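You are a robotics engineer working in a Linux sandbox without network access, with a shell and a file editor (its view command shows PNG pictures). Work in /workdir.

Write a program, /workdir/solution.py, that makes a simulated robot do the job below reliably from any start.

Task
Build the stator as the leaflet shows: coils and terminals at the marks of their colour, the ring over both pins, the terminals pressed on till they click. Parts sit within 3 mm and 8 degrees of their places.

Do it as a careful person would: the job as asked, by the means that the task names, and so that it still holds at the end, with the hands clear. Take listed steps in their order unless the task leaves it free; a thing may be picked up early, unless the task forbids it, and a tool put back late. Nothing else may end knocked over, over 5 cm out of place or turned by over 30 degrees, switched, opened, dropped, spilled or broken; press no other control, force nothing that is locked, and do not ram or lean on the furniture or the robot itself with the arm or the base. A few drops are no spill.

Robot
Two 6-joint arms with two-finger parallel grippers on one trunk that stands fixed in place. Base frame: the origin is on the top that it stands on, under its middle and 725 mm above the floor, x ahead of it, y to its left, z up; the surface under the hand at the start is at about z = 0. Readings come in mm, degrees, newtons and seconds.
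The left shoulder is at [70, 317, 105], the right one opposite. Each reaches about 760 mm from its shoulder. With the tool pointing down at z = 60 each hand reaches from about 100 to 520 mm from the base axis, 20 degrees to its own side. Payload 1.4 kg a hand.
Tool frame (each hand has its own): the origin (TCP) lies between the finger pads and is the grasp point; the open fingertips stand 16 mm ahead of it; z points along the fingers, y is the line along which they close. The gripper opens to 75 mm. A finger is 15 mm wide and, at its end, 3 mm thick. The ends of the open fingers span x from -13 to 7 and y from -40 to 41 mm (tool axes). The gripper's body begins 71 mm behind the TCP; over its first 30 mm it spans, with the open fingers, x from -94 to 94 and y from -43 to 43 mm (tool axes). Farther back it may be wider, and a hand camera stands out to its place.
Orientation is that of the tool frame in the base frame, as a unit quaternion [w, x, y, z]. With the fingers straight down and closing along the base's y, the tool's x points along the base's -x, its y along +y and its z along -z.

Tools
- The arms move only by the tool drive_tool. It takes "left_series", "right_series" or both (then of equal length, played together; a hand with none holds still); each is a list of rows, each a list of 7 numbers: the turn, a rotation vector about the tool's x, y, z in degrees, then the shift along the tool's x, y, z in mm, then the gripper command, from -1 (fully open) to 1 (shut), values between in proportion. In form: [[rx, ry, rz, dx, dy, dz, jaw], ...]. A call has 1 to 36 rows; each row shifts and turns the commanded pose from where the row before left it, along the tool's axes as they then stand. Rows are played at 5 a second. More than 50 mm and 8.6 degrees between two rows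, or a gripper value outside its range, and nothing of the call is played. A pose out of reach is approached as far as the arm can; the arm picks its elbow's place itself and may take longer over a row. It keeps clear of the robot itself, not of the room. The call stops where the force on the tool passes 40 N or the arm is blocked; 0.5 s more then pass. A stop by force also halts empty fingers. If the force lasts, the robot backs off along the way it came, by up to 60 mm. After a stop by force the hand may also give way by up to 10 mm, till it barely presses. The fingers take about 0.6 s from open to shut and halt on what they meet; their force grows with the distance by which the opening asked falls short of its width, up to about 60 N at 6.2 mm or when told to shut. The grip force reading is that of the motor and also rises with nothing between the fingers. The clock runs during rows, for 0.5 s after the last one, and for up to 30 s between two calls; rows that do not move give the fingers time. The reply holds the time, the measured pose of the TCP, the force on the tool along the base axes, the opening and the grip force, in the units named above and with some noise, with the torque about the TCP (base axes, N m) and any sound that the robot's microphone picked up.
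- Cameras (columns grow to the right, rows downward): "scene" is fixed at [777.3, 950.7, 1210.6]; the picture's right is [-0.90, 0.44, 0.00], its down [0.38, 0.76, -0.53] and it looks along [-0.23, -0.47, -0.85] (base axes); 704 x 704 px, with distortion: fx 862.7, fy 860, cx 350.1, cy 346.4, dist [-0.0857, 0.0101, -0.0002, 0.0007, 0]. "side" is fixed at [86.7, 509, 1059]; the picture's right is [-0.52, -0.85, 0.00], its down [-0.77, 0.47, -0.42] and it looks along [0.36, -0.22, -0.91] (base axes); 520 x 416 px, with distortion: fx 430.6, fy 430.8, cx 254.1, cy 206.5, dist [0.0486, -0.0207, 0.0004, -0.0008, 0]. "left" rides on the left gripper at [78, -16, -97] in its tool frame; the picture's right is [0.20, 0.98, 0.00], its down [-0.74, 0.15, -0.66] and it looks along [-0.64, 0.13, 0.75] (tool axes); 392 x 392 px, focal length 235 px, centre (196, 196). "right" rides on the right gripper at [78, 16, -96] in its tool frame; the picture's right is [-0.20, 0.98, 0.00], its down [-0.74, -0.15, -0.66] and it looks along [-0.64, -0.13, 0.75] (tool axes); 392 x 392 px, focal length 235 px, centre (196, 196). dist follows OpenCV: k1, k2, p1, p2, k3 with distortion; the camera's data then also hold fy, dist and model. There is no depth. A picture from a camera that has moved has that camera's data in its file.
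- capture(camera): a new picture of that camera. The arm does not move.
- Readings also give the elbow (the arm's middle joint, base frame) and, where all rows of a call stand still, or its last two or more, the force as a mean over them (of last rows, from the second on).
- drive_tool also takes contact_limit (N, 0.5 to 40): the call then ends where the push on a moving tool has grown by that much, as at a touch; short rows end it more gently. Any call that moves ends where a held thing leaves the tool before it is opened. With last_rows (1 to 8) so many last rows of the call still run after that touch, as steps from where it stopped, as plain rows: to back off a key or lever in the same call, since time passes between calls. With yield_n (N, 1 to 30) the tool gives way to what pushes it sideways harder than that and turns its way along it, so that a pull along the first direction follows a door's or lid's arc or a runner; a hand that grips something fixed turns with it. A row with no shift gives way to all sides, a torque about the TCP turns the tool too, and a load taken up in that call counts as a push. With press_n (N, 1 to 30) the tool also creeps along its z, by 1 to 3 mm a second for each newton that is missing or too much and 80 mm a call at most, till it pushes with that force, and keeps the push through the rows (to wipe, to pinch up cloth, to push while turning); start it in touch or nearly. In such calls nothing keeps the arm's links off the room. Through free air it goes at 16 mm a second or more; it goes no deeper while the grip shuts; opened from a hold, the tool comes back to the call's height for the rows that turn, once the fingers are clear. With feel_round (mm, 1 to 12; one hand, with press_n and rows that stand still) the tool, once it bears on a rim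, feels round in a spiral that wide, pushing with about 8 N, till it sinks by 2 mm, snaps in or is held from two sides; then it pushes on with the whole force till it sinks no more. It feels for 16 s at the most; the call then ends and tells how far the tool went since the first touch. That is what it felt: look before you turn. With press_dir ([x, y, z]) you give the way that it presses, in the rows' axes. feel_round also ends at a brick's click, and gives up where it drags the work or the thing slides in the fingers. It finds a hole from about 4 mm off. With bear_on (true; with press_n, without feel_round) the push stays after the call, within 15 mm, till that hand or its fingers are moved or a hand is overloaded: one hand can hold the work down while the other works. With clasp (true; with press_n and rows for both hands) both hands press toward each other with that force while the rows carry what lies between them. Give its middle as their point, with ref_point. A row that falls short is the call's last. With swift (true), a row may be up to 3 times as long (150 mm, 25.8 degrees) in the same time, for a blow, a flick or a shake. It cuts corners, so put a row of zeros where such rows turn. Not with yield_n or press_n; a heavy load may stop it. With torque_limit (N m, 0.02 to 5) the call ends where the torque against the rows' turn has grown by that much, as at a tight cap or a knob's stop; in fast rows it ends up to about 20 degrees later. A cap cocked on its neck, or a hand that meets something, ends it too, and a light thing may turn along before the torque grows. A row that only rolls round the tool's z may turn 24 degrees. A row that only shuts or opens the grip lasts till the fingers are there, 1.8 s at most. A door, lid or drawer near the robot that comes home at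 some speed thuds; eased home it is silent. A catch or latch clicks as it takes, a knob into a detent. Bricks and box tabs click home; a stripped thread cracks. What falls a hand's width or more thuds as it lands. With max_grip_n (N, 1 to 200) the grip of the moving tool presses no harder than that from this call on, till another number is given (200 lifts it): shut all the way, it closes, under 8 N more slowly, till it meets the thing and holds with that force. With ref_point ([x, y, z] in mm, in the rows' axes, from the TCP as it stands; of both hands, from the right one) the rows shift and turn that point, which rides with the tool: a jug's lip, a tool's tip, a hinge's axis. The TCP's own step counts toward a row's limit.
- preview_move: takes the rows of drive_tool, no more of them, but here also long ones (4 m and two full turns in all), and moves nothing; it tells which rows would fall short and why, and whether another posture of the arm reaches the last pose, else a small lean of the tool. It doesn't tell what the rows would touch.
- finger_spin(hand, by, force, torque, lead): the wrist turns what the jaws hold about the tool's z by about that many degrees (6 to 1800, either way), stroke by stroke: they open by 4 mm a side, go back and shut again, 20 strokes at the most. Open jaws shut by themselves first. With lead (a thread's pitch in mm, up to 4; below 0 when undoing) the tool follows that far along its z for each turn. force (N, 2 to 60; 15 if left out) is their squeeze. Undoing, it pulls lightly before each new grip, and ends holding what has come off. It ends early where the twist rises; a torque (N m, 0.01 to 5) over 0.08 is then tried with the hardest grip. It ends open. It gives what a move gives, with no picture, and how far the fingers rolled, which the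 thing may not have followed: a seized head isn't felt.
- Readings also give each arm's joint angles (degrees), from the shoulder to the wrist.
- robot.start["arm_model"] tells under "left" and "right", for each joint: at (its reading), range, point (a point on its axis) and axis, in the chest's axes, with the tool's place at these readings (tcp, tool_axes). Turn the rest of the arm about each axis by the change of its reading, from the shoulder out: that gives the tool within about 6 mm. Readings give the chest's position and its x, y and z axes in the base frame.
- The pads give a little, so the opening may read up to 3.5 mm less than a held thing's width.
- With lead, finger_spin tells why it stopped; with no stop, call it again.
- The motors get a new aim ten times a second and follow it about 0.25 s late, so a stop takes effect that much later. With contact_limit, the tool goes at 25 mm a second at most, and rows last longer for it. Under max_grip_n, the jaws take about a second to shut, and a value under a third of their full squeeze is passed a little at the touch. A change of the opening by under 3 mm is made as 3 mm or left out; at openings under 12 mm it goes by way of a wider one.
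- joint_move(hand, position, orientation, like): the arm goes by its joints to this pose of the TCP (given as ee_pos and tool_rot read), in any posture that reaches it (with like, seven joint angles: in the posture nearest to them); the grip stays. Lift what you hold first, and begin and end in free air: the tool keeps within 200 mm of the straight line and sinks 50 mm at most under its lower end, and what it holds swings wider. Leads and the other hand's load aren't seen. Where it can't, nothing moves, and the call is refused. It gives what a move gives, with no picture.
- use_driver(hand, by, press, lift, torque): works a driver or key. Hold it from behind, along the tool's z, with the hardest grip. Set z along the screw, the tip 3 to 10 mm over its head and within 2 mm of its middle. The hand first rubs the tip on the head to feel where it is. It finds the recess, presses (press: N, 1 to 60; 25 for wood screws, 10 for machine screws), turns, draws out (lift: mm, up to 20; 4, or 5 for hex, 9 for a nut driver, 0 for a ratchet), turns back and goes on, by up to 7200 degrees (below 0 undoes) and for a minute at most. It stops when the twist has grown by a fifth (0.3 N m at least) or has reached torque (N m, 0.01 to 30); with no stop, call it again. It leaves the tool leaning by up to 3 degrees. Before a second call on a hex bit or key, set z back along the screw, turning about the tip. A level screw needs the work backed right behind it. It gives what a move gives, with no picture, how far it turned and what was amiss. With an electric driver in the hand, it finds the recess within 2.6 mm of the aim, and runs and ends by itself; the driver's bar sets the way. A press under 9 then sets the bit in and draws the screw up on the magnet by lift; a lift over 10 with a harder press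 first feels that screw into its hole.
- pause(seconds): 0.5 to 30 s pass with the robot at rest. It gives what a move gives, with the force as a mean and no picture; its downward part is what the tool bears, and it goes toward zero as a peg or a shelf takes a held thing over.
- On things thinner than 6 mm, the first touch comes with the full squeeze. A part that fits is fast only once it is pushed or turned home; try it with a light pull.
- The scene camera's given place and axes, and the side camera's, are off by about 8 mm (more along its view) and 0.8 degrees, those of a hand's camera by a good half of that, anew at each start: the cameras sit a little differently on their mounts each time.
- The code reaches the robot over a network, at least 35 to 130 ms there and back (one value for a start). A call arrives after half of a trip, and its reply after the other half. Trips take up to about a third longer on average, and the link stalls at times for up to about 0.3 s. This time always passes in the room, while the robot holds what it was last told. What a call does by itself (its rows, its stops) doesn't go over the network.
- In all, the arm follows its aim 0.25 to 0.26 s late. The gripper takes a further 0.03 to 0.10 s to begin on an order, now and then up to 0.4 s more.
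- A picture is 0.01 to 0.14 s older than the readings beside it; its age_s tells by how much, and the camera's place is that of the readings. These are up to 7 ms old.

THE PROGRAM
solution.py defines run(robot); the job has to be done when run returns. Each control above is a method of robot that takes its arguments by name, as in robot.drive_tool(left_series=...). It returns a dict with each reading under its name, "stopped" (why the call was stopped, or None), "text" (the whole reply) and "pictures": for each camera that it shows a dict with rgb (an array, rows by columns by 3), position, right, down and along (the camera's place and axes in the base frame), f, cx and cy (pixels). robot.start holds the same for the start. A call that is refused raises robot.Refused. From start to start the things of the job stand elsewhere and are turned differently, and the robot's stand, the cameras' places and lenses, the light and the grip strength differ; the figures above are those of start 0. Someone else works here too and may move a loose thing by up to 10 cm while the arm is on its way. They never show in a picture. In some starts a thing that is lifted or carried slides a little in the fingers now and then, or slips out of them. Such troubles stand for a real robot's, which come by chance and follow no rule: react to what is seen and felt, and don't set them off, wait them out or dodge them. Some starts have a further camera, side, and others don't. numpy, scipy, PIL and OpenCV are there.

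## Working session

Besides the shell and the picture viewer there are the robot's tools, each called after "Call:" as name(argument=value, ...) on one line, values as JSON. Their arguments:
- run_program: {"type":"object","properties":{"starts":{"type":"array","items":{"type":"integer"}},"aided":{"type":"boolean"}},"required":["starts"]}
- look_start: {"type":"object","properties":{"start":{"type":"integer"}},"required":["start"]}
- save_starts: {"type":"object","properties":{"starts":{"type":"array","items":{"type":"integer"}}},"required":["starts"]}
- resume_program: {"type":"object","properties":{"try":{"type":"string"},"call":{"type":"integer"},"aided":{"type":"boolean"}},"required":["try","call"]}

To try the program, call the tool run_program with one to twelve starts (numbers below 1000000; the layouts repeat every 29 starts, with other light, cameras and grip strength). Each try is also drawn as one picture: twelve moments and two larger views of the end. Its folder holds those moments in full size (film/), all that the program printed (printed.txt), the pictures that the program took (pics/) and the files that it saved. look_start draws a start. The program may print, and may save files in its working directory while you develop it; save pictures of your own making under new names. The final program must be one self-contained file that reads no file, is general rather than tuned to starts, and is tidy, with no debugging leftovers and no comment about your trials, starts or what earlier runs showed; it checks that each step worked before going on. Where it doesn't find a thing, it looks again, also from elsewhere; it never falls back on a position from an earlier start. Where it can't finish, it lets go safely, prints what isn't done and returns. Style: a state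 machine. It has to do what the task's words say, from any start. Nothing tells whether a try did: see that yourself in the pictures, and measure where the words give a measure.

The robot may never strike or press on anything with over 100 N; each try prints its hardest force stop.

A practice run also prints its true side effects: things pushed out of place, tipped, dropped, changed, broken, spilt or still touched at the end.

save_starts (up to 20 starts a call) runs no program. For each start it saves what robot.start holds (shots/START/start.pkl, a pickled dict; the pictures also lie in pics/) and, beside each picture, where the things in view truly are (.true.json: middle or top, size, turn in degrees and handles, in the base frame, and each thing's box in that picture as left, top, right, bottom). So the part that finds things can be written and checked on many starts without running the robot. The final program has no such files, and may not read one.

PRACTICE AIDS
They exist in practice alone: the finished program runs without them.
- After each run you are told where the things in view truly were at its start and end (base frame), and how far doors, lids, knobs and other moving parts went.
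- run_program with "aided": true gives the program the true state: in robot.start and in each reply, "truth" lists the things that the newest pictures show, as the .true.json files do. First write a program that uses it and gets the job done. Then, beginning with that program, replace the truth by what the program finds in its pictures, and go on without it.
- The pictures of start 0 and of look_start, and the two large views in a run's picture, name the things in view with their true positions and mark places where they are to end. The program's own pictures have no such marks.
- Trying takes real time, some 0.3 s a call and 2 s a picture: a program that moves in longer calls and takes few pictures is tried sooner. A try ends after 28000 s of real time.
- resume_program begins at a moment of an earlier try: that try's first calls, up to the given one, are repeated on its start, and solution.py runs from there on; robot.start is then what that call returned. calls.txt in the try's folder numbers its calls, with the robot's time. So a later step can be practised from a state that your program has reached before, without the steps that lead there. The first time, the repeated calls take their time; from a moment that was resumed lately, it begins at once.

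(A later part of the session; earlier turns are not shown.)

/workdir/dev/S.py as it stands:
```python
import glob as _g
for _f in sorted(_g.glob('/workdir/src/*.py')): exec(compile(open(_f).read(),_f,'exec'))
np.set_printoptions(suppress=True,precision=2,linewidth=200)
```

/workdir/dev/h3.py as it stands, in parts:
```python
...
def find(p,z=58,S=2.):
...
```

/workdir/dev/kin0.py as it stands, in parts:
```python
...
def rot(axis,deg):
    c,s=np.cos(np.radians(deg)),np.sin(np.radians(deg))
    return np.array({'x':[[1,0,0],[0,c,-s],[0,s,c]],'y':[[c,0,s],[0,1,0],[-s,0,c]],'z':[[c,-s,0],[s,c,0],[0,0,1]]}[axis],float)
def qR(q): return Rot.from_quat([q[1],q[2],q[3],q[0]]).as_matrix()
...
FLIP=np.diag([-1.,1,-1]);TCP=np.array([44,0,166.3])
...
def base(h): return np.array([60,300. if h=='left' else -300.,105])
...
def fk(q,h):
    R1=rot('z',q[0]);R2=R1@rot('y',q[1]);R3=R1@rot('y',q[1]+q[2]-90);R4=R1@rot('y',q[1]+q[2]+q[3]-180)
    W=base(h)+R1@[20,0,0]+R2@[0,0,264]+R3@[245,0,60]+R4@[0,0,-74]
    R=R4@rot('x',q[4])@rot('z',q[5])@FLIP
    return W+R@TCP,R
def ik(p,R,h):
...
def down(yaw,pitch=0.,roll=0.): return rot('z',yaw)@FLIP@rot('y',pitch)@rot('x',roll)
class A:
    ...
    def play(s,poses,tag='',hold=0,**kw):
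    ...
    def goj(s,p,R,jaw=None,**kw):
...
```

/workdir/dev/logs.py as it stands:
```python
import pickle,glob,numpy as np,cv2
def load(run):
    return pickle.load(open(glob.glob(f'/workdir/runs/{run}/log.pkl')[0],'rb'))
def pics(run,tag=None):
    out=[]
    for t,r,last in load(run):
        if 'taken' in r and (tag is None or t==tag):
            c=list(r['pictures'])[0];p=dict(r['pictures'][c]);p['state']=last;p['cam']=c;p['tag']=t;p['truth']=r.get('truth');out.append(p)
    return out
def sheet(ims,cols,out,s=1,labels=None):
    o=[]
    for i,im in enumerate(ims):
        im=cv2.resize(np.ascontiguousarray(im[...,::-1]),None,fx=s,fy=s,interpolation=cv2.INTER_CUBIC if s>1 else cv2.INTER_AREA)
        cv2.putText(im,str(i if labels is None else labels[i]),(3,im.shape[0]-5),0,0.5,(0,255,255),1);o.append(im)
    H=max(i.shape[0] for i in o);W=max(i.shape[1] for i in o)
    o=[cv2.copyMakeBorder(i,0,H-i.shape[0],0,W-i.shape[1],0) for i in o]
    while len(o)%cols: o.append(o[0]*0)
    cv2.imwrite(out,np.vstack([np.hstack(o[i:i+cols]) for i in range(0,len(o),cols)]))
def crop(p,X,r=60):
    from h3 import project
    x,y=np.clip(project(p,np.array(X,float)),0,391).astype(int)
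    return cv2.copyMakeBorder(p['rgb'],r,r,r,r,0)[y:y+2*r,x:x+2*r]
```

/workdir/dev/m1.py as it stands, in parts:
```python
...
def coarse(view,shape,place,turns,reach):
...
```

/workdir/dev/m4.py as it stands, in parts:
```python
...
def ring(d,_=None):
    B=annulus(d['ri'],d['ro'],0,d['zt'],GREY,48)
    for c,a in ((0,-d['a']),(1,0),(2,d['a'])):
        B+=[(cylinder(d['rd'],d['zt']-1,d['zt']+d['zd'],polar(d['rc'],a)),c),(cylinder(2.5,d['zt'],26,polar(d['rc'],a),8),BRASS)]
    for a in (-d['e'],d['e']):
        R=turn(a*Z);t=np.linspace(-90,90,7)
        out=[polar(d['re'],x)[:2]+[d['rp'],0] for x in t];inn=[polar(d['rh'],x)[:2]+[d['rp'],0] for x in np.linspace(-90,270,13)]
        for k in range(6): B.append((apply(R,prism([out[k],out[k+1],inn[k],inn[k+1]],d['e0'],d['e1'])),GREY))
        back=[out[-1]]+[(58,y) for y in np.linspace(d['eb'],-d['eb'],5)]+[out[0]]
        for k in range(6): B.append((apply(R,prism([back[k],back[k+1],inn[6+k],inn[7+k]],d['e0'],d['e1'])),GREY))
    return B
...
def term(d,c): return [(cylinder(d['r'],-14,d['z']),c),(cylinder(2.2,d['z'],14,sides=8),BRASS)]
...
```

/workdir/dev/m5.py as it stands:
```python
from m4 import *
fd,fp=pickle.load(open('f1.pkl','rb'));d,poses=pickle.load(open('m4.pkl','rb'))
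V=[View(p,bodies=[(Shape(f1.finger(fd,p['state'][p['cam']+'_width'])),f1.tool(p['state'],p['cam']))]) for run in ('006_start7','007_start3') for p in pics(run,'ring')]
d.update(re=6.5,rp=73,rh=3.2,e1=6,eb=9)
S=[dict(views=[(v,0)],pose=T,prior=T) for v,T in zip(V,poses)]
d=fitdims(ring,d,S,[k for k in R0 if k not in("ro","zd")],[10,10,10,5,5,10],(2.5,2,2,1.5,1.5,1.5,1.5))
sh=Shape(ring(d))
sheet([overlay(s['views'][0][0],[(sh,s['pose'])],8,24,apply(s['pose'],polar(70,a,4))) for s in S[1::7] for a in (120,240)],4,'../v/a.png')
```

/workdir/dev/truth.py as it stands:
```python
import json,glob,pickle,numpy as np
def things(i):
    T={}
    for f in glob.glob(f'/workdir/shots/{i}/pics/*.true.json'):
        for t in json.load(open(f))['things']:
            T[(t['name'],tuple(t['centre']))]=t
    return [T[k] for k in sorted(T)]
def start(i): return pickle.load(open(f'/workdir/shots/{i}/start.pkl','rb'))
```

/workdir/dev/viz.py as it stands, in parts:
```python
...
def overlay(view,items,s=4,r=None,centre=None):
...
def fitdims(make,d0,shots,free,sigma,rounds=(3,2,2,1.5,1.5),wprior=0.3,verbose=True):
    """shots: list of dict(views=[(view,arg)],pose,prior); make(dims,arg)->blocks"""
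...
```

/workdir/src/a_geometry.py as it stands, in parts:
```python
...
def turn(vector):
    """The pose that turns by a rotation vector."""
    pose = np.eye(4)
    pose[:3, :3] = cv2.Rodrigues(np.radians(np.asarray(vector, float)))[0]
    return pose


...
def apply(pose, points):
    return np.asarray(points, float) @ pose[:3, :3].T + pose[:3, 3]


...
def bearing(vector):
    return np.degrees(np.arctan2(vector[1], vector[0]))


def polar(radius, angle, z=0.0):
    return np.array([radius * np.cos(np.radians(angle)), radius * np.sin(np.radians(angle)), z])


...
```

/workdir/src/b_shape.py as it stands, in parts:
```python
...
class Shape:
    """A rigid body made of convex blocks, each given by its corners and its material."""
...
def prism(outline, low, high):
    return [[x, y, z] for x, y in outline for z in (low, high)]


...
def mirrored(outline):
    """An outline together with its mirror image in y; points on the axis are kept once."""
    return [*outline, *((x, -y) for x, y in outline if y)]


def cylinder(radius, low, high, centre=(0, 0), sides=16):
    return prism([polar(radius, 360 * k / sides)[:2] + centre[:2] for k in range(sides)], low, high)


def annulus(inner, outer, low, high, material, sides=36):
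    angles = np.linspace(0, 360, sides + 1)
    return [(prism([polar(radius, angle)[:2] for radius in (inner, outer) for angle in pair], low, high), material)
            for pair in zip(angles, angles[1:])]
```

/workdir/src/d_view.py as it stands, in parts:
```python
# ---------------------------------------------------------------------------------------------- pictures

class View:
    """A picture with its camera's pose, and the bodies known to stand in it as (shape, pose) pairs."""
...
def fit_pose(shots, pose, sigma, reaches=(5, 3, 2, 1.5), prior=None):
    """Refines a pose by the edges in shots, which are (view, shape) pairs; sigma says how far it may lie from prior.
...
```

View /workdir/v/a.png

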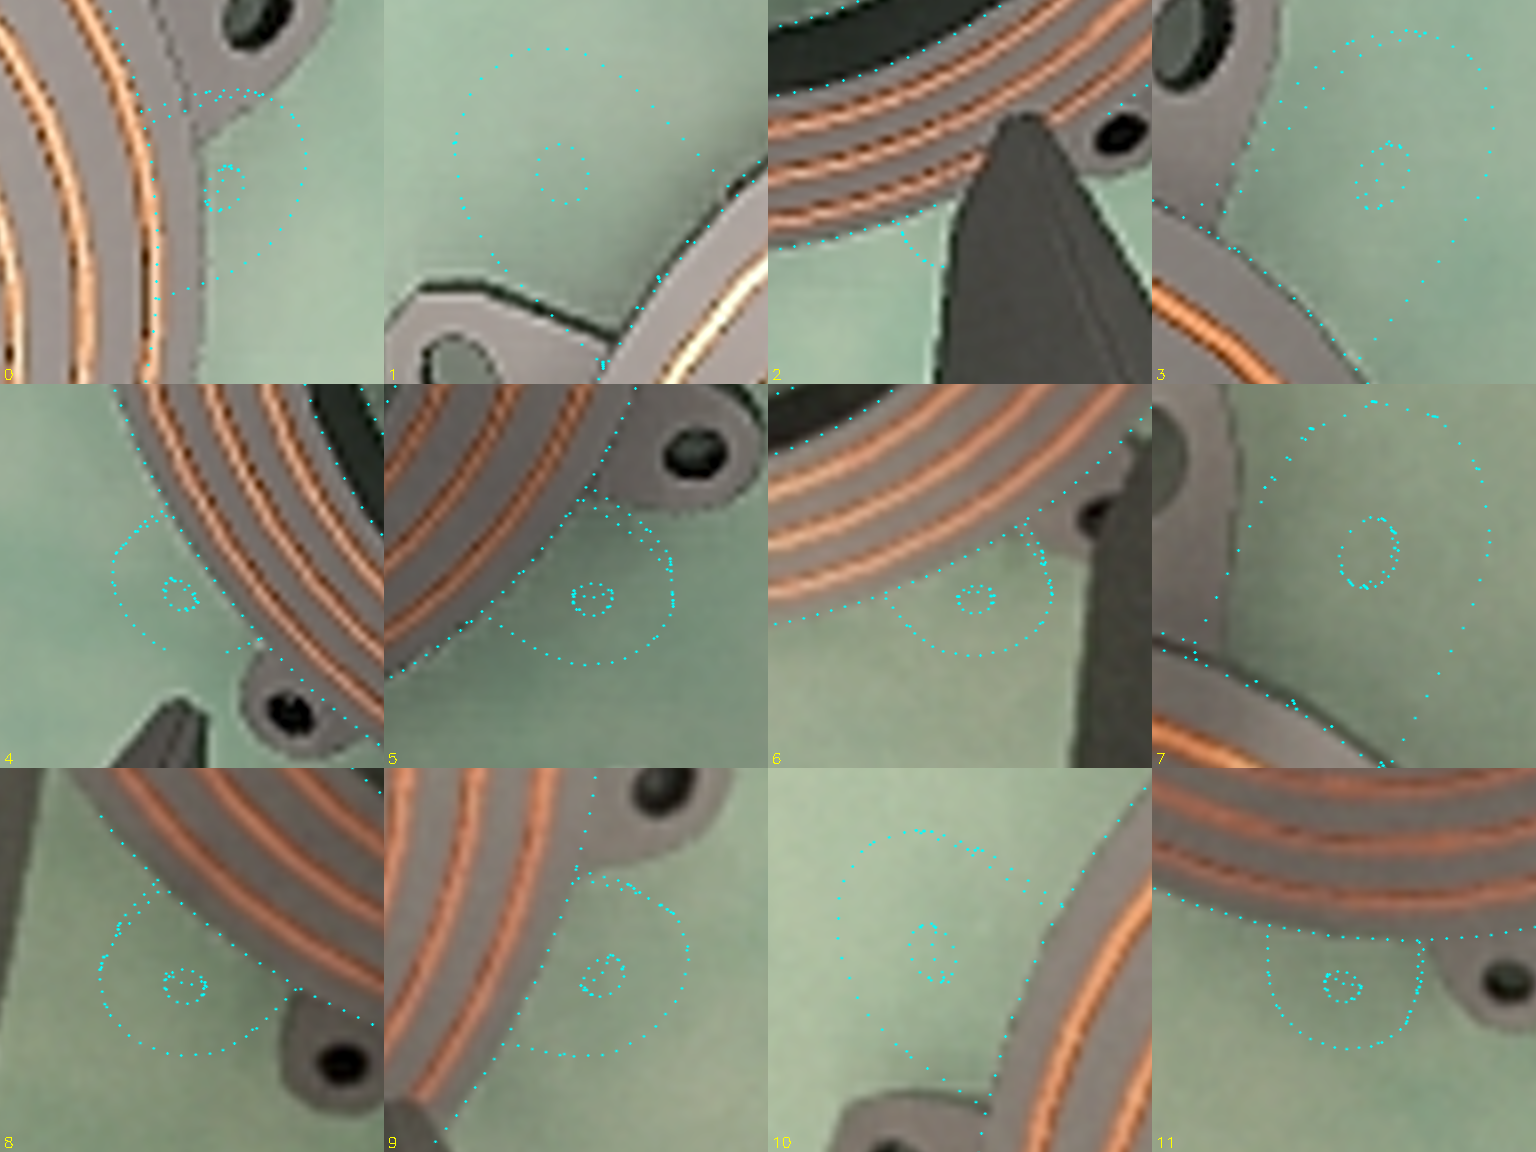

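```bash
cd /workdir/dev; rm -f ../v/a.png; sed -i "s/for a in (-d\['e'\],d\['e'\]):/for a in (15-d['e'],15+d['e']):/" m4.py; sed -i 's/for a in (120,240)/for a in (135,255)/; s/(2.5,2,2,/(5,4,3,3,2.5,2,2,/' m5.py; cat >> m5.py <<'E'
S=[];sh={c:Shape(term(dict(r=7.5,z=8),c)) for c in (0,1,2)}
for P,c,place in ((pics('006_start7','term'),2,(342,-672,7.5)),(pics('006_start0','term'),0,(186,-57,7.5))):
    for p in P:
        v=View(p);o=coarse(v,sh[c],np.array(place,float),[turn(a*Z)@turn(90*Y) for a in range(0,360,15)],40)
        pose,share,_=fit_pose([(v,sh[c])],o[0][1],[5,5,8,3,3,10]);S.append(dict(views=[(v,c)],pose=pose,prior=pose));print('%.0f %.2f %.0f %.1f'%(o[0][0],share,bearing(pose[:,2]),pose[2,3]),end=' | ')
fitdims(term,dict(r=7.5,z=8),S,['z'],[10,10,10,5,5,10])
E
python3 m5.py
```

```text
40 / 40 share 0.71 ri=40.14(0.01) zt=11.58(0.03) a=40.15(0.03) rd=9.26(0.01) rc=51.10(0.02) e=120.03(0.02) re=7.00(0.03) rp=71.47(0.03) rh=3.18(0.02) e0=0.53(0.11) e1=5.66(0.07) eb=9.41(0.07)
462 0.86 -134 18.1 | 423 0.64 -135 15.8 | 453 0.81 -134 16.3 | 462 0.82 -134 16.2 | 456 0.76 -134 15.5 | 393 0.77 -134 13.4 | 424 0.77 -134 14.3 | 440 0.80 -134 14.2 | 422 0.81 -133 16.2 | 401 0.63 -134 16.5 | 408 0.82 -133 11.5 | 399 0.82 -134 10.6 | 397 0.72 -135 13.7 | 385 0.73 -136 13.6 | 414 0.65 -133 15.9 | 407 0.79 -135 6.4 | 407 0.58 -135 10.9 | 409 0.66 -132 13.4 | 402 0.62 -134 9.2 | 405 0.63 -134 7.4 | 336 0.82 3 2.6 | 326 0.79 4 3.6 | 298 0.75 4 5.0 | 260 0.78 4 3.5 | 287 0.75 4 4.1 | 325 0.77 4 2.1 | 355 0.78 4 2.0 | 359 0.71 4 7.0 | 355 0.73 4 3.3 | 354 0.81 4 3.1 | 366 0.74 3 1.9 | 378 0.76 4 5.0 | 371 0.88 3 2.9 | 378 0.73 2 5.4 | 409 0.88 4 1.8 | 401 0.86 3 2.5 | 395 0.92 3 1.1 | 405 0.83 3 2.3 | 392 0.78 3 2.1 | 392 0.80 3 2.0 | 40 / 40 share 0.77 z=7.74(0.09)
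```

View /workdir/v/a.png

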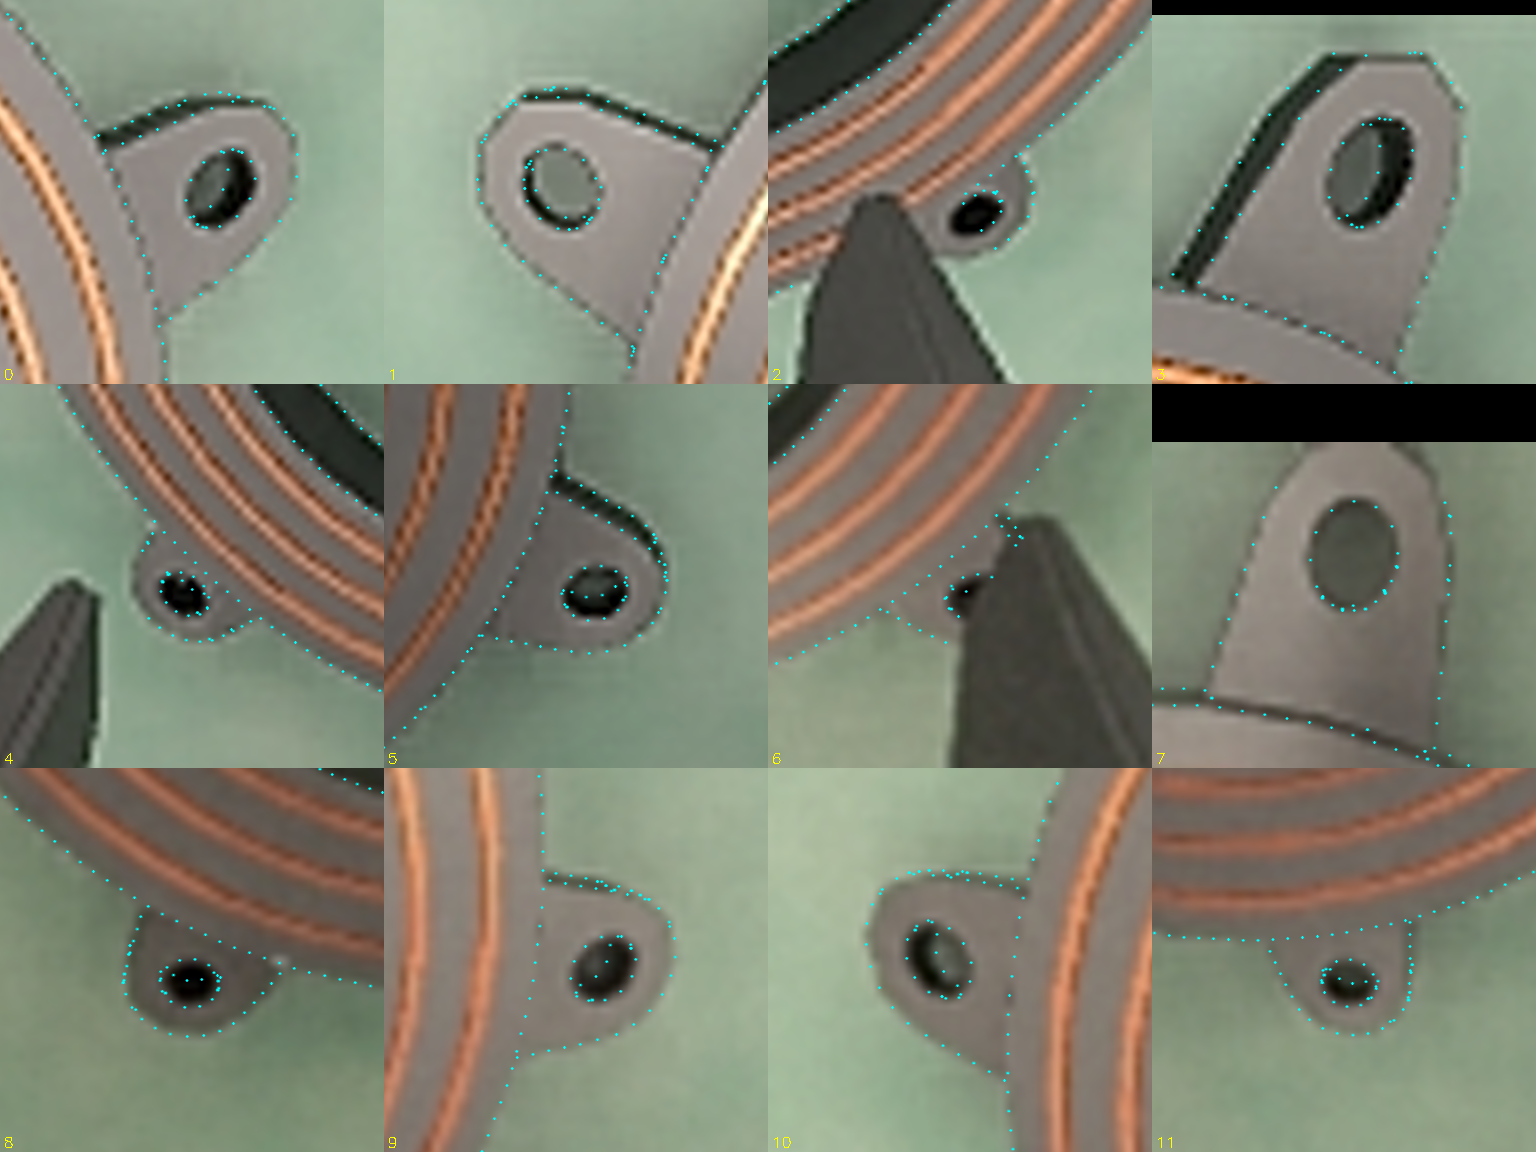

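```bash
cd /workdir/dev; rm -f ../v/a.png; cat > m6.py <<'E'
from m3 import *
def housing(d,_=None):
    B=[]
    for k in range(12):
        R=turn(30*k*Z);mk=lambda c,m:B.append((apply(R,c),m))
        for s in (1,-1):
            def out(c): return [(d['xn']+c*.7,s*(d['sn']+c)),(d['rb']+c,s*(d['sb']+c*1.3)),(d['ro']-.45,s*8.3),polar(d['ro'],s*15)[:2],polar(d['ri']+c,s*15)[:2]]
            mk(prism(out(0),d['zf'],d['zt']-d['cz'])+[[*p,d['zt']] for p in out(d['c'])],GREY)
        def out(c): return mirrored([(d['rb']+c,d['sb']+c*1.3),(d['ro']-.45,8.3),(d['ro'],0)])
        mk(prism(out(0),d['zf'],d['zt']-d['cz'])+[[*p,d['zt']] for p in out(d['c'])],GREY)
        mk(box(d['m0'],d['m1'],-d['mh'],d['mh'],d['zt']-1,d['zt']+d['mt']),k//2%3)
    for a in (-15,-135): B.append((cylinder(d['pr'],d['zt']-1,d['pz']-2,polar(d['pc'],a),8)+cylinder(d['pr']-1,d['pz']-.01,d['pz'],polar(d['pc'],a),8)[1::2],GREY))
    return B+annulus(d['rh'],72,d['zb'],d['zf'],GREY,24)
D0=dict(xn=66,ri=66.4,ro=78.5,sn=4.,sb=6.3,rb=71.2,c=1.,cz=1.2,m0=72.85,m1=77.9,mh=8.0,mt=.2,zt=57,zf=17,rh=30.7,zb=7,pr=2.5,pc=72.3,pz=84)
S=[dict(views=[(v,0)],pose=T,prior=T) for v,T in zip(V,poses)]
d=fitdims(housing,D0,S,[k for k in D0 if k not in ('zt','m1')],[10,10,10,5,5,10],(3,2,2,1.5,1.5,1.5));sh=Shape(housing(d))
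pickle.dump((d,[s['pose'] for s in S]),open('m6.pkl','wb'))
sheet([overlay(s['views'][0][0],[(sh,s['pose'])],6,32,apply(s['pose'],polar(70,a,65))) for s in S[1::10] for a in (-15,-135)],4,'../v/a.png')
E
python3 m6.py
```

```text
58 / 58 share 0.66 xn=66.40(0.01) ri=66.68(0.01) ro=78.54(0.01) sn=3.97(0.01) sb=6.48(0.05) rb=71.35(0.01) c=0.87(0.01) cz=0.87(0.02) m0=72.86(0.01) mh=8.05(0.01) mt=0.30(0.02) zf=17.35(0.03) rh=30.72(0.01) zb=7.44(0.06) pr=2.41(0.01) pc=72.42(0.02) pz=83.34(0.06)
```

View /workdir/v/a.png

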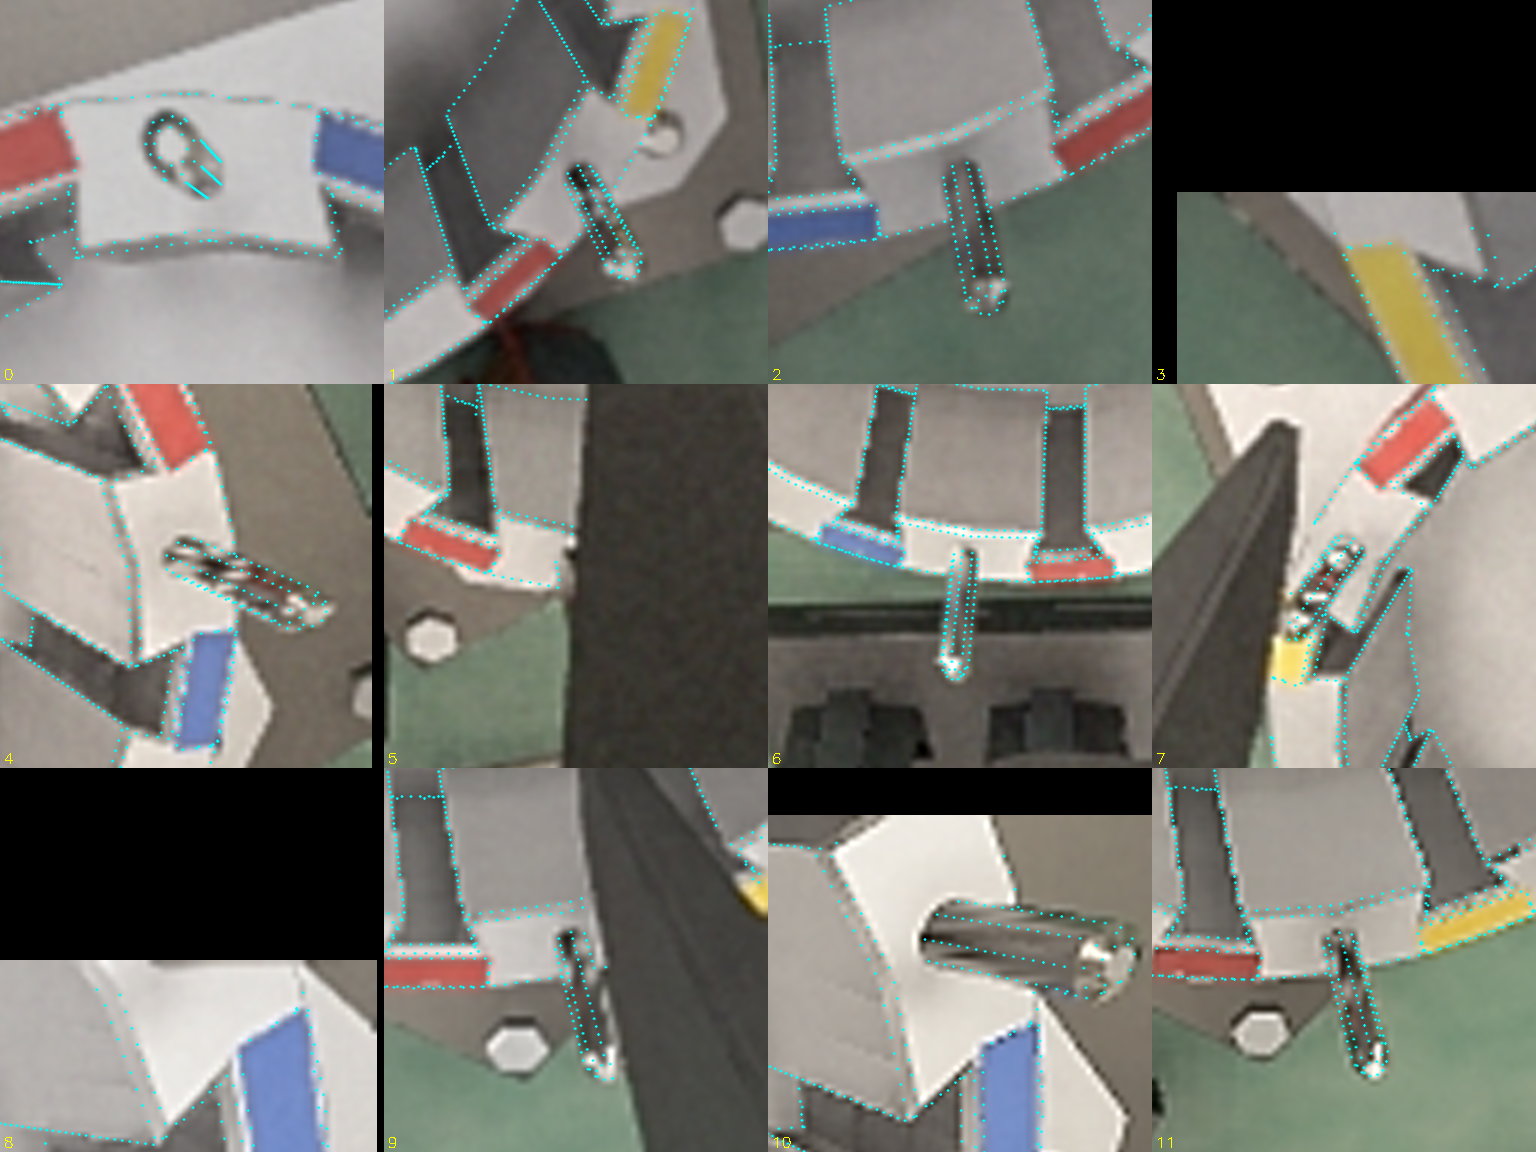

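```bash
cd /workdir/dev; cat > t.py <<'E'
from S import *
import truth,h3,pickle
H={}
for i in range(29):
    s=truth.start(i);b=h3.find(s['pictures']['scene'])[0];H[i]=b
    B={'L':np.array([60,300]),'R':np.array([60,-300])};c=np.array(b[1:3]);p=min(B,key=lambda k:norm(B[k]-c));o='R' if p=='L' else 'L'
    out=[]
    for t in truth.things(i):
        if not any(k in t['name'] for k in('coil','term','ring')): continue
        x=np.array(t['centre'][:2]);d=norm(x-B[p]);e=norm(x-B[o])
        if d>(520 if 'ring' not in t['name'] else 0) or d<150: out.append('%s%s %d/%d'%(t['name'][0] if 'ring' not in t['name'] else '',t['name'].split()[1][0].upper(),d,e)+('(%d,%d)'%tuple(x) if min(d,e)>590 or d<130 else ''))
    print(i,p,'H%d/%d'%(norm(c-B[p]),norm(c-B[o])),', '.join(out))
pickle.dump(H,open('H.pkl','wb'))
E
python3 t.py
```

```text
0 L H298/563 R 641/987(679,470), yC 534/817
1 L H344/592 bC 520/842, bC 524/753, R 688/1024(725,479), rC 546/831, yC 576/822
2 L H341/589 R 665/1003(703,471), yC 116/518(138,213), yC 563/818
3 R H262/656 R 592/316
4 R H262/674 R 497/282
5 R H324/599 bC 554/852, bT 743/1002(800,-377), R 414/189, rC 118/495(112,-193), rT 538/992, yT 602/1000(616,-532)
6 L H280/678 bC 129/589(187,276), R 433/214, rC 582/875, rT 631/933(684,394), yC 114/511(126,207), yT 593/957(628,471)
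7 R H155/636 R 485/191
8 L H330/593 R 668/1062(672,568), yC 556/876
9 R H316/566 bT 580/897, R 422/178
10 R H256/646 R 413/267
11 R H225/576 R 489/238
12 R H302/637 bC 148/470, bC 537/861, bT 589/942, R 398/262, rC 141/527, rT 570/1058, yT 556/1002
13 R H313/577 bC 524/783, bT 550/942, R 427/180, rC 104/571(158,-263), yT 579/944
14 L H322/590 R 713/1058(742,509), yC 568/907
15 R H167/572 R 486/176, yC 148/731
16 R H305/632 bC 558/834, bT 627/869(687,-302), R 397/215, rT 562/1014, yT 606/953(647,-451)
17 R H260/672 R 435/265, rC 112/554(159,-246)
18 R H270/661 R 432/231, rC 134/510, yC 141/676
19 R H252/656 R 506/337, rC 135/515
20 R H236/641 R 611/335
21 L H334/576 R 671/1002(712,462), yC 94/554(139,249), yC 547/765
22 L H317/562 R 623/1036(621,572), rC 123/521(149,214)
23 R H311/648 bC 145/479, bT 660/989(703,-452), R 377/254, rC 145/536, rT 548/993, yT 564/898
24 R H268/640 bT 522/1075, R 546/403
25 R H246/655 R 553/297
26 L H333/604 bC 531/733, R 593/1020(586,575), rT 125/486(107,184), yC 526/798
27 R H262/652 R 501/312
28 R H320/572 bC 582/797, bT 666/940(723,-367), R 427/178, rC 124/503(131,-198), rC 520/733, yC 563/818
```

```bash
cd /workdir/dev; cat > j1.py <<'E'
from kin0 import *
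from logs import load
def frames(q,h):
    R1=rot('z',q[0]);R2=R1@rot('y',q[1]);R3=R1@rot('y',q[1]+q[2]-90);R4=R1@rot('y',q[1]+q[2]+q[3]-180)
    S=base(h)+R1@[20,0,0];E=S+R2@[0,0,264];J=E+R3@[245,0,60];W=J+R4@[0,0,-74]
    R=R4@rot('x',q[4])@rot('z',q[5])@FLIP
    return [base(h),S,E,J,W,W],[R1[:,2],R1[:,1],R1[:,1],R1[:,1],R4[:,0],-R[:,2]],W+R@TCP,R
def torques(q,h):
    P,Ax,p,R=frames(q,h)
    ms=[(1,1.5,(P[1]+P[2])/2),(2,1.0,(P[2]+P[3])/2),(3,0.45,(P[3]+P[4])/2),(4,0.4,P[4]),(5,0.7,P[4]+R@[5,0,70])]
    return np.array([sum(Ax[j]@np.cross(c-P[j],[0,0,-9.81*m]) for k,m,c in ms if k>=j) for j in range(6)])/1000
if __name__=='__main__':
 for run in ('005_start11','005_start0','006_start0','006_start7','007_start3'):
  for hand in ('left','right'):
    D=[];prev=None
    for t,r,c in load(run):
        if 'taken' in r or c is None or c[2]!=hand: continue
        h=c[2];qc=ik(c[0],c[1],h);qm=ik(np.array(r[h+'_ee_pos']),qR(r[h+'_tool_rot']),h)
        if prev is not None and not r['stopped']: D.append((qm-qc,qc-prev,torques(qm,h)))
        prev=qc
    if len(D)<20: continue
    E,M,T=map(np.array,zip(*D));print(run,hand,len(E))
    for j in range(6):
        k=abs(M[:,j])>2;A=np.c_[np.ones(len(E)),np.sign(M[:,j]),T[:,j],np.clip(M[:,j],-25,25)/10][k];x=np.linalg.lstsq(A,E[k,j],rcond=1e-6)[0]
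        print('   j',j+1,k.sum(),'const,band,tau,dist',x.round(2),'res %.2f'%(E[k,j]-A@x).std(),'all %.2f'%E[k,j].std(),'tau %.1f+-%.1f'%(T[:,j].mean(),T[:,j].std()))
E
python3 j1.py
```

```text
005_start11 right 88
   j 1 36 const,band,tau,dist [ 0.12 -0.11  0.   -0.03] res 0.19 all 0.23 tau 0.0+-0.0
   j 2 39 const,band,tau,dist [-0.11 -0.17  0.03 -0.07] res 0.17 all 0.29 tau 5.0+-1.0
   j 3 39 const,band,tau,dist [ 2.3  -0.2  -0.43 -0.  ] res 0.22 all 0.33 tau 5.0+-0.1
   j 4 34 const,band,tau,dist [-0.08 -0.14  0.36 -0.02] res 0.20 all 0.29 tau -0.0+-0.1
   j 5 36 const,band,tau,dist [-0.04 -0.23  0.33  0.02] res 0.11 all 0.26 tau -0.0+-0.1
   j 6 37 const,band,tau,dist [-0.16 -0.16 -3.98 -0.05] res 0.17 all 0.28 tau 0.0+-0.0
005_start0 left 88
   j 1 35 const,band,tau,dist [ 0.07 -0.19  0.    0.04] res 0.20 all 0.25 tau 0.0+-0.0
   j 2 35 const,band,tau,dist [-0.11 -0.2   0.01 -0.13] res 0.28 all 0.42 tau 7.0+-1.0
   j 3 38 const,band,tau,dist [-1.24 -0.16  0.24 -0.13] res 0.40 all 0.50 tau 5.1+-0.1
   j 4 35 const,band,tau,dist [ 0.1  -0.13  0.01 -0.03] res 0.29 all 0.33 tau -0.0+-0.1
   j 5 36 const,band,tau,dist [ 0.01 -0.24  0.41  0.03] res 0.12 all 0.26 tau -0.0+-0.1
   j 6 39 const,band,tau,dist [-0.16 -0.33 25.1   0.04] res 0.22 all 0.37 tau 0.0+-0.0
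006_start0 left 71
   j 1 51 const,band,tau,dist [-0.   -0.12  0.   -0.  ] res 0.15 all 0.19 tau 0.0+-0.0
   j 2 57 const,band,tau,dist [-0.26 -0.21  0.03 -0.11] res 0.20 all 0.37 tau 7.6+-1.4
   j 3 60 const,band,tau,dist [ 1.86 -0.03 -0.38 -0.22] res 0.33 all 0.46 tau 5.0+-0.2
   j 4 57 const,band,tau,dist [ 0.13 -0.15  0.51  0.  ] res 0.27 all 0.34 tau -0.0+-0.2
   j 5 52 const,band,tau,dist [-0.04 -0.26  0.14  0.04] res 0.13 all 0.26 tau 0.0+-0.1
   j 6 52 const,band,tau,dist [-0.   -0.19 -7.54 -0.01] res 0.18 all 0.25 tau 0.0+-0.0
006_start7 left 20
   j 1 16 const,band,tau,dist [-0.08 -0.14  0.   -0.01] res 0.12 all 0.20 tau 0.0+-0.0
   j 2 19 const,band,tau,dist [-0.12 -0.15 -0.01 -0.05] res 0.15 all 0.27 tau 4.4+-1.5
   j 3 18 const,band,tau,dist [ 1.29 -0.3  -0.24  0.04] res 0.09 all 0.31 tau 4.8+-0.3
   j 4 17 const,band,tau,dist [-0.04 -0.28  0.15  0.09] res 0.08 all 0.22 tau -0.2+-0.2
   j 5 16 const,band,tau,dist [ 0.09 -0.16  0.08 -0.03] res 0.12 all 0.23 tau 0.0+-0.1
   j 6 16 const,band,tau,dist [ 0.11 -0.37  3.21  0.08] res 0.11 all 0.25 tau -0.0+-0.0
006_start7 right 71
   j 1 55 const,band,tau,dist [-0.09 -0.14  0.   -0.03] res 0.15 all 0.24 tau 0.0+-0.0
   j 2 56 const,band,tau,dist [ 0.07 -0.16 -0.02 -0.08] res 0.25 all 0.38 tau 5.6+-4.0
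   j 3 53 const,band,tau,dist [-1.87 -0.15  0.39 -0.16] res 0.44 all 0.56 tau 5.0+-0.2
   j 4 47 const,band,tau,dist [ 0.04 -0.27 -0.24  0.04] res 0.20 all 0.29 tau -0.0+-0.2
   j 5 58 const,band,tau,dist [-0.04 -0.28  0.11  0.  ] res 0.14 all 0.32 tau 0.0+-0.1
   j 6 58 const,band,tau,dist [ 0.06 -0.17  8.39 -0.06] res 0.19 all 0.31 tau -0.0+-0.0
007_start3 left 21
   j 1 15 const,band,tau,dist [ 0.05 -0.15  0.   -0.09] res 0.13 all 0.27 tau 0.0+-0.0
   j 2 19 const,band,tau,dist [-0.22 -0.14  0.04 -0.12] res 0.15 all 0.30 tau 7.1+-1.7
   j 3 20 const,band,tau,dist [-1.61  0.01  0.3  -0.21] res 0.21 all 0.36 tau 5.0+-0.2
   j 4 19 const,band,tau,dist [ 0.01 -0.05 -0.19 -0.12] res 0.15 all 0.23 tau -0.0+-0.2
   j 5 18 const,band,tau,dist [ 0.03 -0.09 -1.09 -0.26] res 0.15 all 0.34 tau -0.0+-0.1
   j 6 19 const,band,tau,dist [ 0.08 -0.27 -2.37 -0.06] res 0.20 all 0.32 tau 0.0+-0.0
007_start3 right 77
   j 1 59 const,band,tau,dist [ 0.   -0.15  0.   -0.05] res 0.15 all 0.26 tau 0.0+-0.0
   j 2 62 const,band,tau,dist [-0.07 -0.31  0.02  0.02] res 0.16 all 0.32 tau 4.9+-1.6
   j 3 63 const,band,tau,dist [ 0.44 -0.25 -0.08 -0.02] res 0.21 all 0.35 tau 4.9+-0.3
   j 4 52 const,band,tau,dist [-0.09 -0.16  0.18  0.05] res 0.18 all 0.23 tau -0.1+-0.2
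   j 5 54 const,band,tau,dist [-0.07 -0.23  0.11 -0.  ] res 0.17 all 0.29 tau 0.0+-0.1
   j 6 59 const,band,tau,dist [  0.02  -0.17 -16.2   -0.06] res 0.23 all 0.33 tau 0.0+-0.0
```

```bash
cd /workdir; python3 - <<'E'
import sys;sys.path.insert(0,'dev')
from logs import *
p=pics('007_start3','house')[3];print({k:v for k,v in p.items() if k not in('rgb','truth','state')});print({k:v for k,v in p['state'].items() if k not in('text','truth')})
E
cat > solution.py <<'E'
import sys;sys.path.insert(0,'/workdir/dev')
from kin0 import *
def run(robot):
    h='right';a=A(robot,h);a.verbose=False;out=[]
    a.goj([300,-300,130],down(0),hold=5)
    q0=ik(a.p,a.R,h)
    def step(dqs,tag,hold=0):
        a.play([fk(q0+dq,h) for dq in dqs],hold=hold);out.append((tag,dqs[-1]*np.ones(6),ik(*a.pose(),h)-q0,np.array(a.last[h+'_ft_force'])))
    for x in list(np.arange(.1,1.25,.1))+list(np.arange(1.1,-.65,-.1)): step([x],'stair')
    for t in (1,2,4,8):
        a.last=robot.pause(seconds=t);out.append(('pause',-.6*np.ones(6),ik(*a.pose(),h)-q0,np.array(a.last[h+'_ft_force'])))
    for amp,n,per in ((1,12,1),(.7,16,1),(.6,24,2),(1.5,30,1)):
        for s in (1,-1):
            step([3*s],'away');step([amp*(1-k/n)*(-1)**(k//per) for k in range(n+1)],'dither%s,%s,%s'%(amp,n,per))
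    for n in (1,3,8):
        for s in (1,-1):
            step([3*s],'away',2);step([3*s*(1-k/n) for k in range(1,n+1)],'ramp%d'%n);step([0],'hold',2)
    pickle.dump(out,open('fine.pkl','wb'))
E
```

```text
{'position': array([ 309.4, -213.4,  209.5]), 'right': array([ 0.9915,  0.0764, -0.1053]), 'down': array([ 0.1295, -0.6609,  0.7392]), 'along': array([-0.0131, -0.7465, -0.6652]), 'f': 235.1, 'cx': 196.0, 'cy': 196.0, 'age_s': 0.026, 'cam': 'right', 'tag': 'house'}
{'stopped': None, 'time_s': 9.4, 'left_ee_pos': [396.7, 296.4, 121.7], 'left_tool_rot': [-0.014, 0.0, 1.0, -0.002], 'left_ft_force': [0.2, 0.5, -0.7], 'left_moment': [0.01, -0.01, 0.01], 'left_width': 75.0, 'left_grasp_force': 0.1, 'left_joint angles': [0.4, 26.0, 0.0, 73.6, 82.0, 89.8, 0.4], 'left_elbow': [196.0, 298.9, 342.1], 'right_ee_pos': [306.7, -305.3, 124.0], 'right_tool_rot': [0.0, 0.596, 0.799, -0.08], 'right_ft_force': [-1.3, 0.4, -0.7], 'right_moment': [0.0, -0.02, 0.05], 'right_width': 75.0, 'right_grasp_force': 0.0, 'right_joint angles': [-5.3, 2.3, 0.0, 102.1, 80.5, 97.9, 68.5], 'right_elbow': [90.9, -302.9, 368.9], "right joints allow a turn about the tool's z of": [40.0, -200.0], 'chest position': [-0.0, -0.0, 105.1], 'chest axes': [[1.0, 0.0, 0.0], [0.0, 1.0, 0.0], [0.0, 0.0, 1.0]], 'pictures': {}}
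```

Call:
run_program(starts=[3], aided=true)

```text
start 3: the program crashed; ended at 43 s after 36 calls; force stops 0; side effects: none; picture: runs/009_start3/film.png
truly, at the start (base frame, mm): red coil middle [281.0, -66.0, 31.0], turned -88.0 degrees; red coil middle [386.0, -473.0, 31.0], turned -76.0 degrees; yellow coil middle [283.0, -136.0, 31.0], turned -88.0 degrees; yellow coil middle [290.0, -498.0, 31.0], turned -76.0 degrees; blue coil middle [231.0, -67.0, 31.0], turned -88.0 degrees; blue coil middle [404.0, -541.0, 31.0], turned -76.0 degrees; red coil middle [151.0, -456.0, 26.0], turned -168.0 degrees; red coil middle [233.0, -137.0, 31.0], turned -88.0 degrees; yellow coil middle [355.0, -554.0, 31.0], turned -76.0 degrees; yellow coil middle [427.0, -44.0, 26.0], turned 89.0 degrees; blue coil middle [338.0, -486.0, 31.0], turned -76.0 degrees; blue coil middle [426.0, -151.0, 26.0], turned 1.0 degrees; connection ring middle [363.0, 209.0, 13.0], turned -81.0 degrees; red terminal middle [63.0, -544.0, 8.0], turned -1.0 degrees; yellow terminal middle [339.0, -717.0, 8.0], turned 30.0 degrees; blue terminal middle [403.0, -659.0, 8.0], turned 11.0 degrees
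truly, at the end (base frame, mm): red coil middle [281.0, -66.0, 31.0], turned -88.0 degrees; red coil middle [386.0, -473.0, 31.0], turned -76.0 degrees; yellow coil middle [283.0, -136.0, 31.0], turned -88.0 degrees; yellow coil middle [290.0, -498.0, 31.0], turned -76.0 degrees; blue coil middle [231.0, -67.0, 31.0], turned -88.0 degrees; blue coil middle [404.0, -541.0, 31.0], turned -76.0 degrees; red coil middle [151.0, -456.0, 26.0], turned -168.0 degrees; red coil middle [233.0, -137.0, 31.0], turned -88.0 degrees; yellow coil middle [355.0, -554.0, 31.0], turned -76.0 degrees; yellow coil middle [427.0, -44.0, 26.0], turned 89.0 degrees; blue coil middle [338.0, -486.0, 31.0], turned -76.0 degrees; blue coil middle [426.0, -151.0, 26.0], turned 1.0 degrees; connection ring middle [363.0, 209.0, 13.0], turned -81.0 degrees; red terminal middle [63.0, -544.0, 8.0], turned -1.0 degrees; yellow terminal middle [339.0, -717.0, 8.0], turned 30.0 degrees; blue terminal middle [403.0, -659.0, 8.0], turned 11.0 degrees
Traceback (most recent call last):
  File "solution.py", line 14, in run
    step([3*s],'away');step([amp*(1-k/n)*(-1)**(k//per) for k in range(n+1)],'dither%s,%s,%s'%(amp,n,per))
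    ~~~~^^^^^^^^^^^^^^
  File "solution.py", line 8, in step
    a.play([fk(q0+dq,h) for dq in dqs],hold=hold);out.append((tag,dqs[-1]*np.ones(6),ik(*a.pose(),h)-q0,np.array(a.last[h+'_ft_force'])))
    ~~~~~~^^^^^^^^^^^^^^^^^^^^^^^^^^^^^^^^^^^^^^^
  File "/workdir/dev/kin0.py", line 46, in play
    s.last=s.r.drive_tool(**{s.h+'_series':[[float(x) for x in r] for r in rows[i:i+36]]},**kw)
           ~~~~~~~~~~~~~~^^^^^^^^^^^^^^^^^^^^^^^^^^^^^^^^^^^^^^^^^^^^^^^^^^^^^^^^^^^^^^^^^^^^^^
Refused: row 1 steps farther than a row can; nothing moved
```

```bash
cd /workdir; sed -i 's/3\*s/1.5*s/g; s/(1.5,30,1)/(1.2,30,1)/' solution.py
```

```text
(no output)
```

Call:
run_program(starts=[3], aided=true)

```text
start 3: the program crashed; ended at 48 s after 39 calls; force stops 0; side effects: none; picture: runs/010_start3/film.png
truly, at the start (base frame, mm): red coil middle [281.0, -66.0, 31.0], turned -88.0 degrees; red coil middle [386.0, -473.0, 31.0], turned -76.0 degrees; yellow coil middle [283.0, -136.0, 31.0], turned -88.0 degrees; yellow coil middle [290.0, -498.0, 31.0], turned -76.0 degrees; blue coil middle [231.0, -67.0, 31.0], turned -88.0 degrees; blue coil middle [404.0, -541.0, 31.0], turned -76.0 degrees; red coil middle [151.0, -456.0, 26.0], turned -168.0 degrees; red coil middle [233.0, -137.0, 31.0], turned -88.0 degrees; yellow coil middle [355.0, -554.0, 31.0], turned -76.0 degrees; yellow coil middle [427.0, -44.0, 26.0], turned 89.0 degrees; blue coil middle [338.0, -486.0, 31.0], turned -76.0 degrees; blue coil middle [426.0, -151.0, 26.0], turned 1.0 degrees; connection ring middle [363.0, 209.0, 13.0], turned -81.0 degrees; red terminal middle [63.0, -544.0, 8.0], turned -1.0 degrees; yellow terminal middle [339.0, -717.0, 8.0],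 turned 30.0 degrees; blue terminal middle [403.0, -659.0, 8.0], turned 11.0 degrees
truly, at the end (base frame, mm): red coil middle [281.0, -66.0, 31.0], turned -88.0 degrees; red coil middle [386.0, -473.0, 31.0], turned -76.0 degrees; yellow coil middle [283.0, -136.0, 31.0], turned -88.0 degrees; yellow coil middle [290.0, -498.0, 31.0], turned -76.0 degrees; blue coil middle [231.0, -67.0, 31.0], turned -88.0 degrees; blue coil middle [404.0, -541.0, 31.0], turned -76.0 degrees; red coil middle [151.0, -456.0, 26.0], turned -168.0 degrees; red coil middle [233.0, -137.0, 31.0], turned -88.0 degrees; yellow coil middle [355.0, -554.0, 31.0], turned -76.0 degrees; yellow coil middle [427.0, -44.0, 26.0], turned 89.0 degrees; blue coil middle [338.0, -486.0, 31.0], turned -76.0 degrees; blue coil middle [426.0, -151.0, 26.0], turned 1.0 degrees; connection ring middle [363.0, 209.0, 13.0], turned -81.0 degrees; red terminal middle [63.0, -544.0, 8.0], turned -1.0 degrees; yellow terminal middle [339.0, -717.0, 8.0], turned 30.0 degrees; blue terminal middle [403.0, -659.0, 8.0], turned 11.0 degrees
Traceback (most recent call last):
  File "solution.py", line 14, in run
    step([1.5*s],'away');step([amp*(1-k/n)*(-1)**(k//per) for k in range(n+1)],'dither%s,%s,%s'%(amp,n,per))
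                         ~~~~^^^^^^^^^^^^^^^^^^^^^^^^^^^^^^^^^^^^^^^^^^^^^^^^^^^^^^^^^^^^^^^^^^^^^^^^^^^^^^^
  File "solution.py", line 8, in step
    a.play([fk(q0+dq,h) for dq in dqs],hold=hold);out.append((tag,dqs[-1]*np.ones(6),ik(*a.pose(),h)-q0,np.array(a.last[h+'_ft_force'])))
    ~~~~~~^^^^^^^^^^^^^^^^^^^^^^^^^^^^^^^^^^^^^^^
  File "/workdir/dev/kin0.py", line 46, in play
    s.last=s.r.drive_tool(**{s.h+'_series':[[float(x) for x in r] for r in rows[i:i+36]]},**kw)
           ~~~~~~~~~~~~~~^^^^^^^^^^^^^^^^^^^^^^^^^^^^^^^^^^^^^^^^^^^^^^^^^^^^^^^^^^^^^^^^^^^^^^
Refused: row 1 steps farther than a row can; nothing moved
```

```bash
cd /workdir; python3 - <<'E'
import pickle,glob,numpy as np
np.set_printoptions(suppress=True,precision=2,linewidth=200,floatmode='fixed',sign=' ')
for t,c,m,f in pickle.load(open(sorted(glob.glob('runs/*/fine.pkl'))[-1],'rb')):
    if t!='away': print('%-14s %5.2f'%(t,c[0]),m,f.round(0).astype(int))
E
```

```text
Traceback (most recent call last):
  File "<stdin>", line 3, in <module>
IndexError: list index out of range
```

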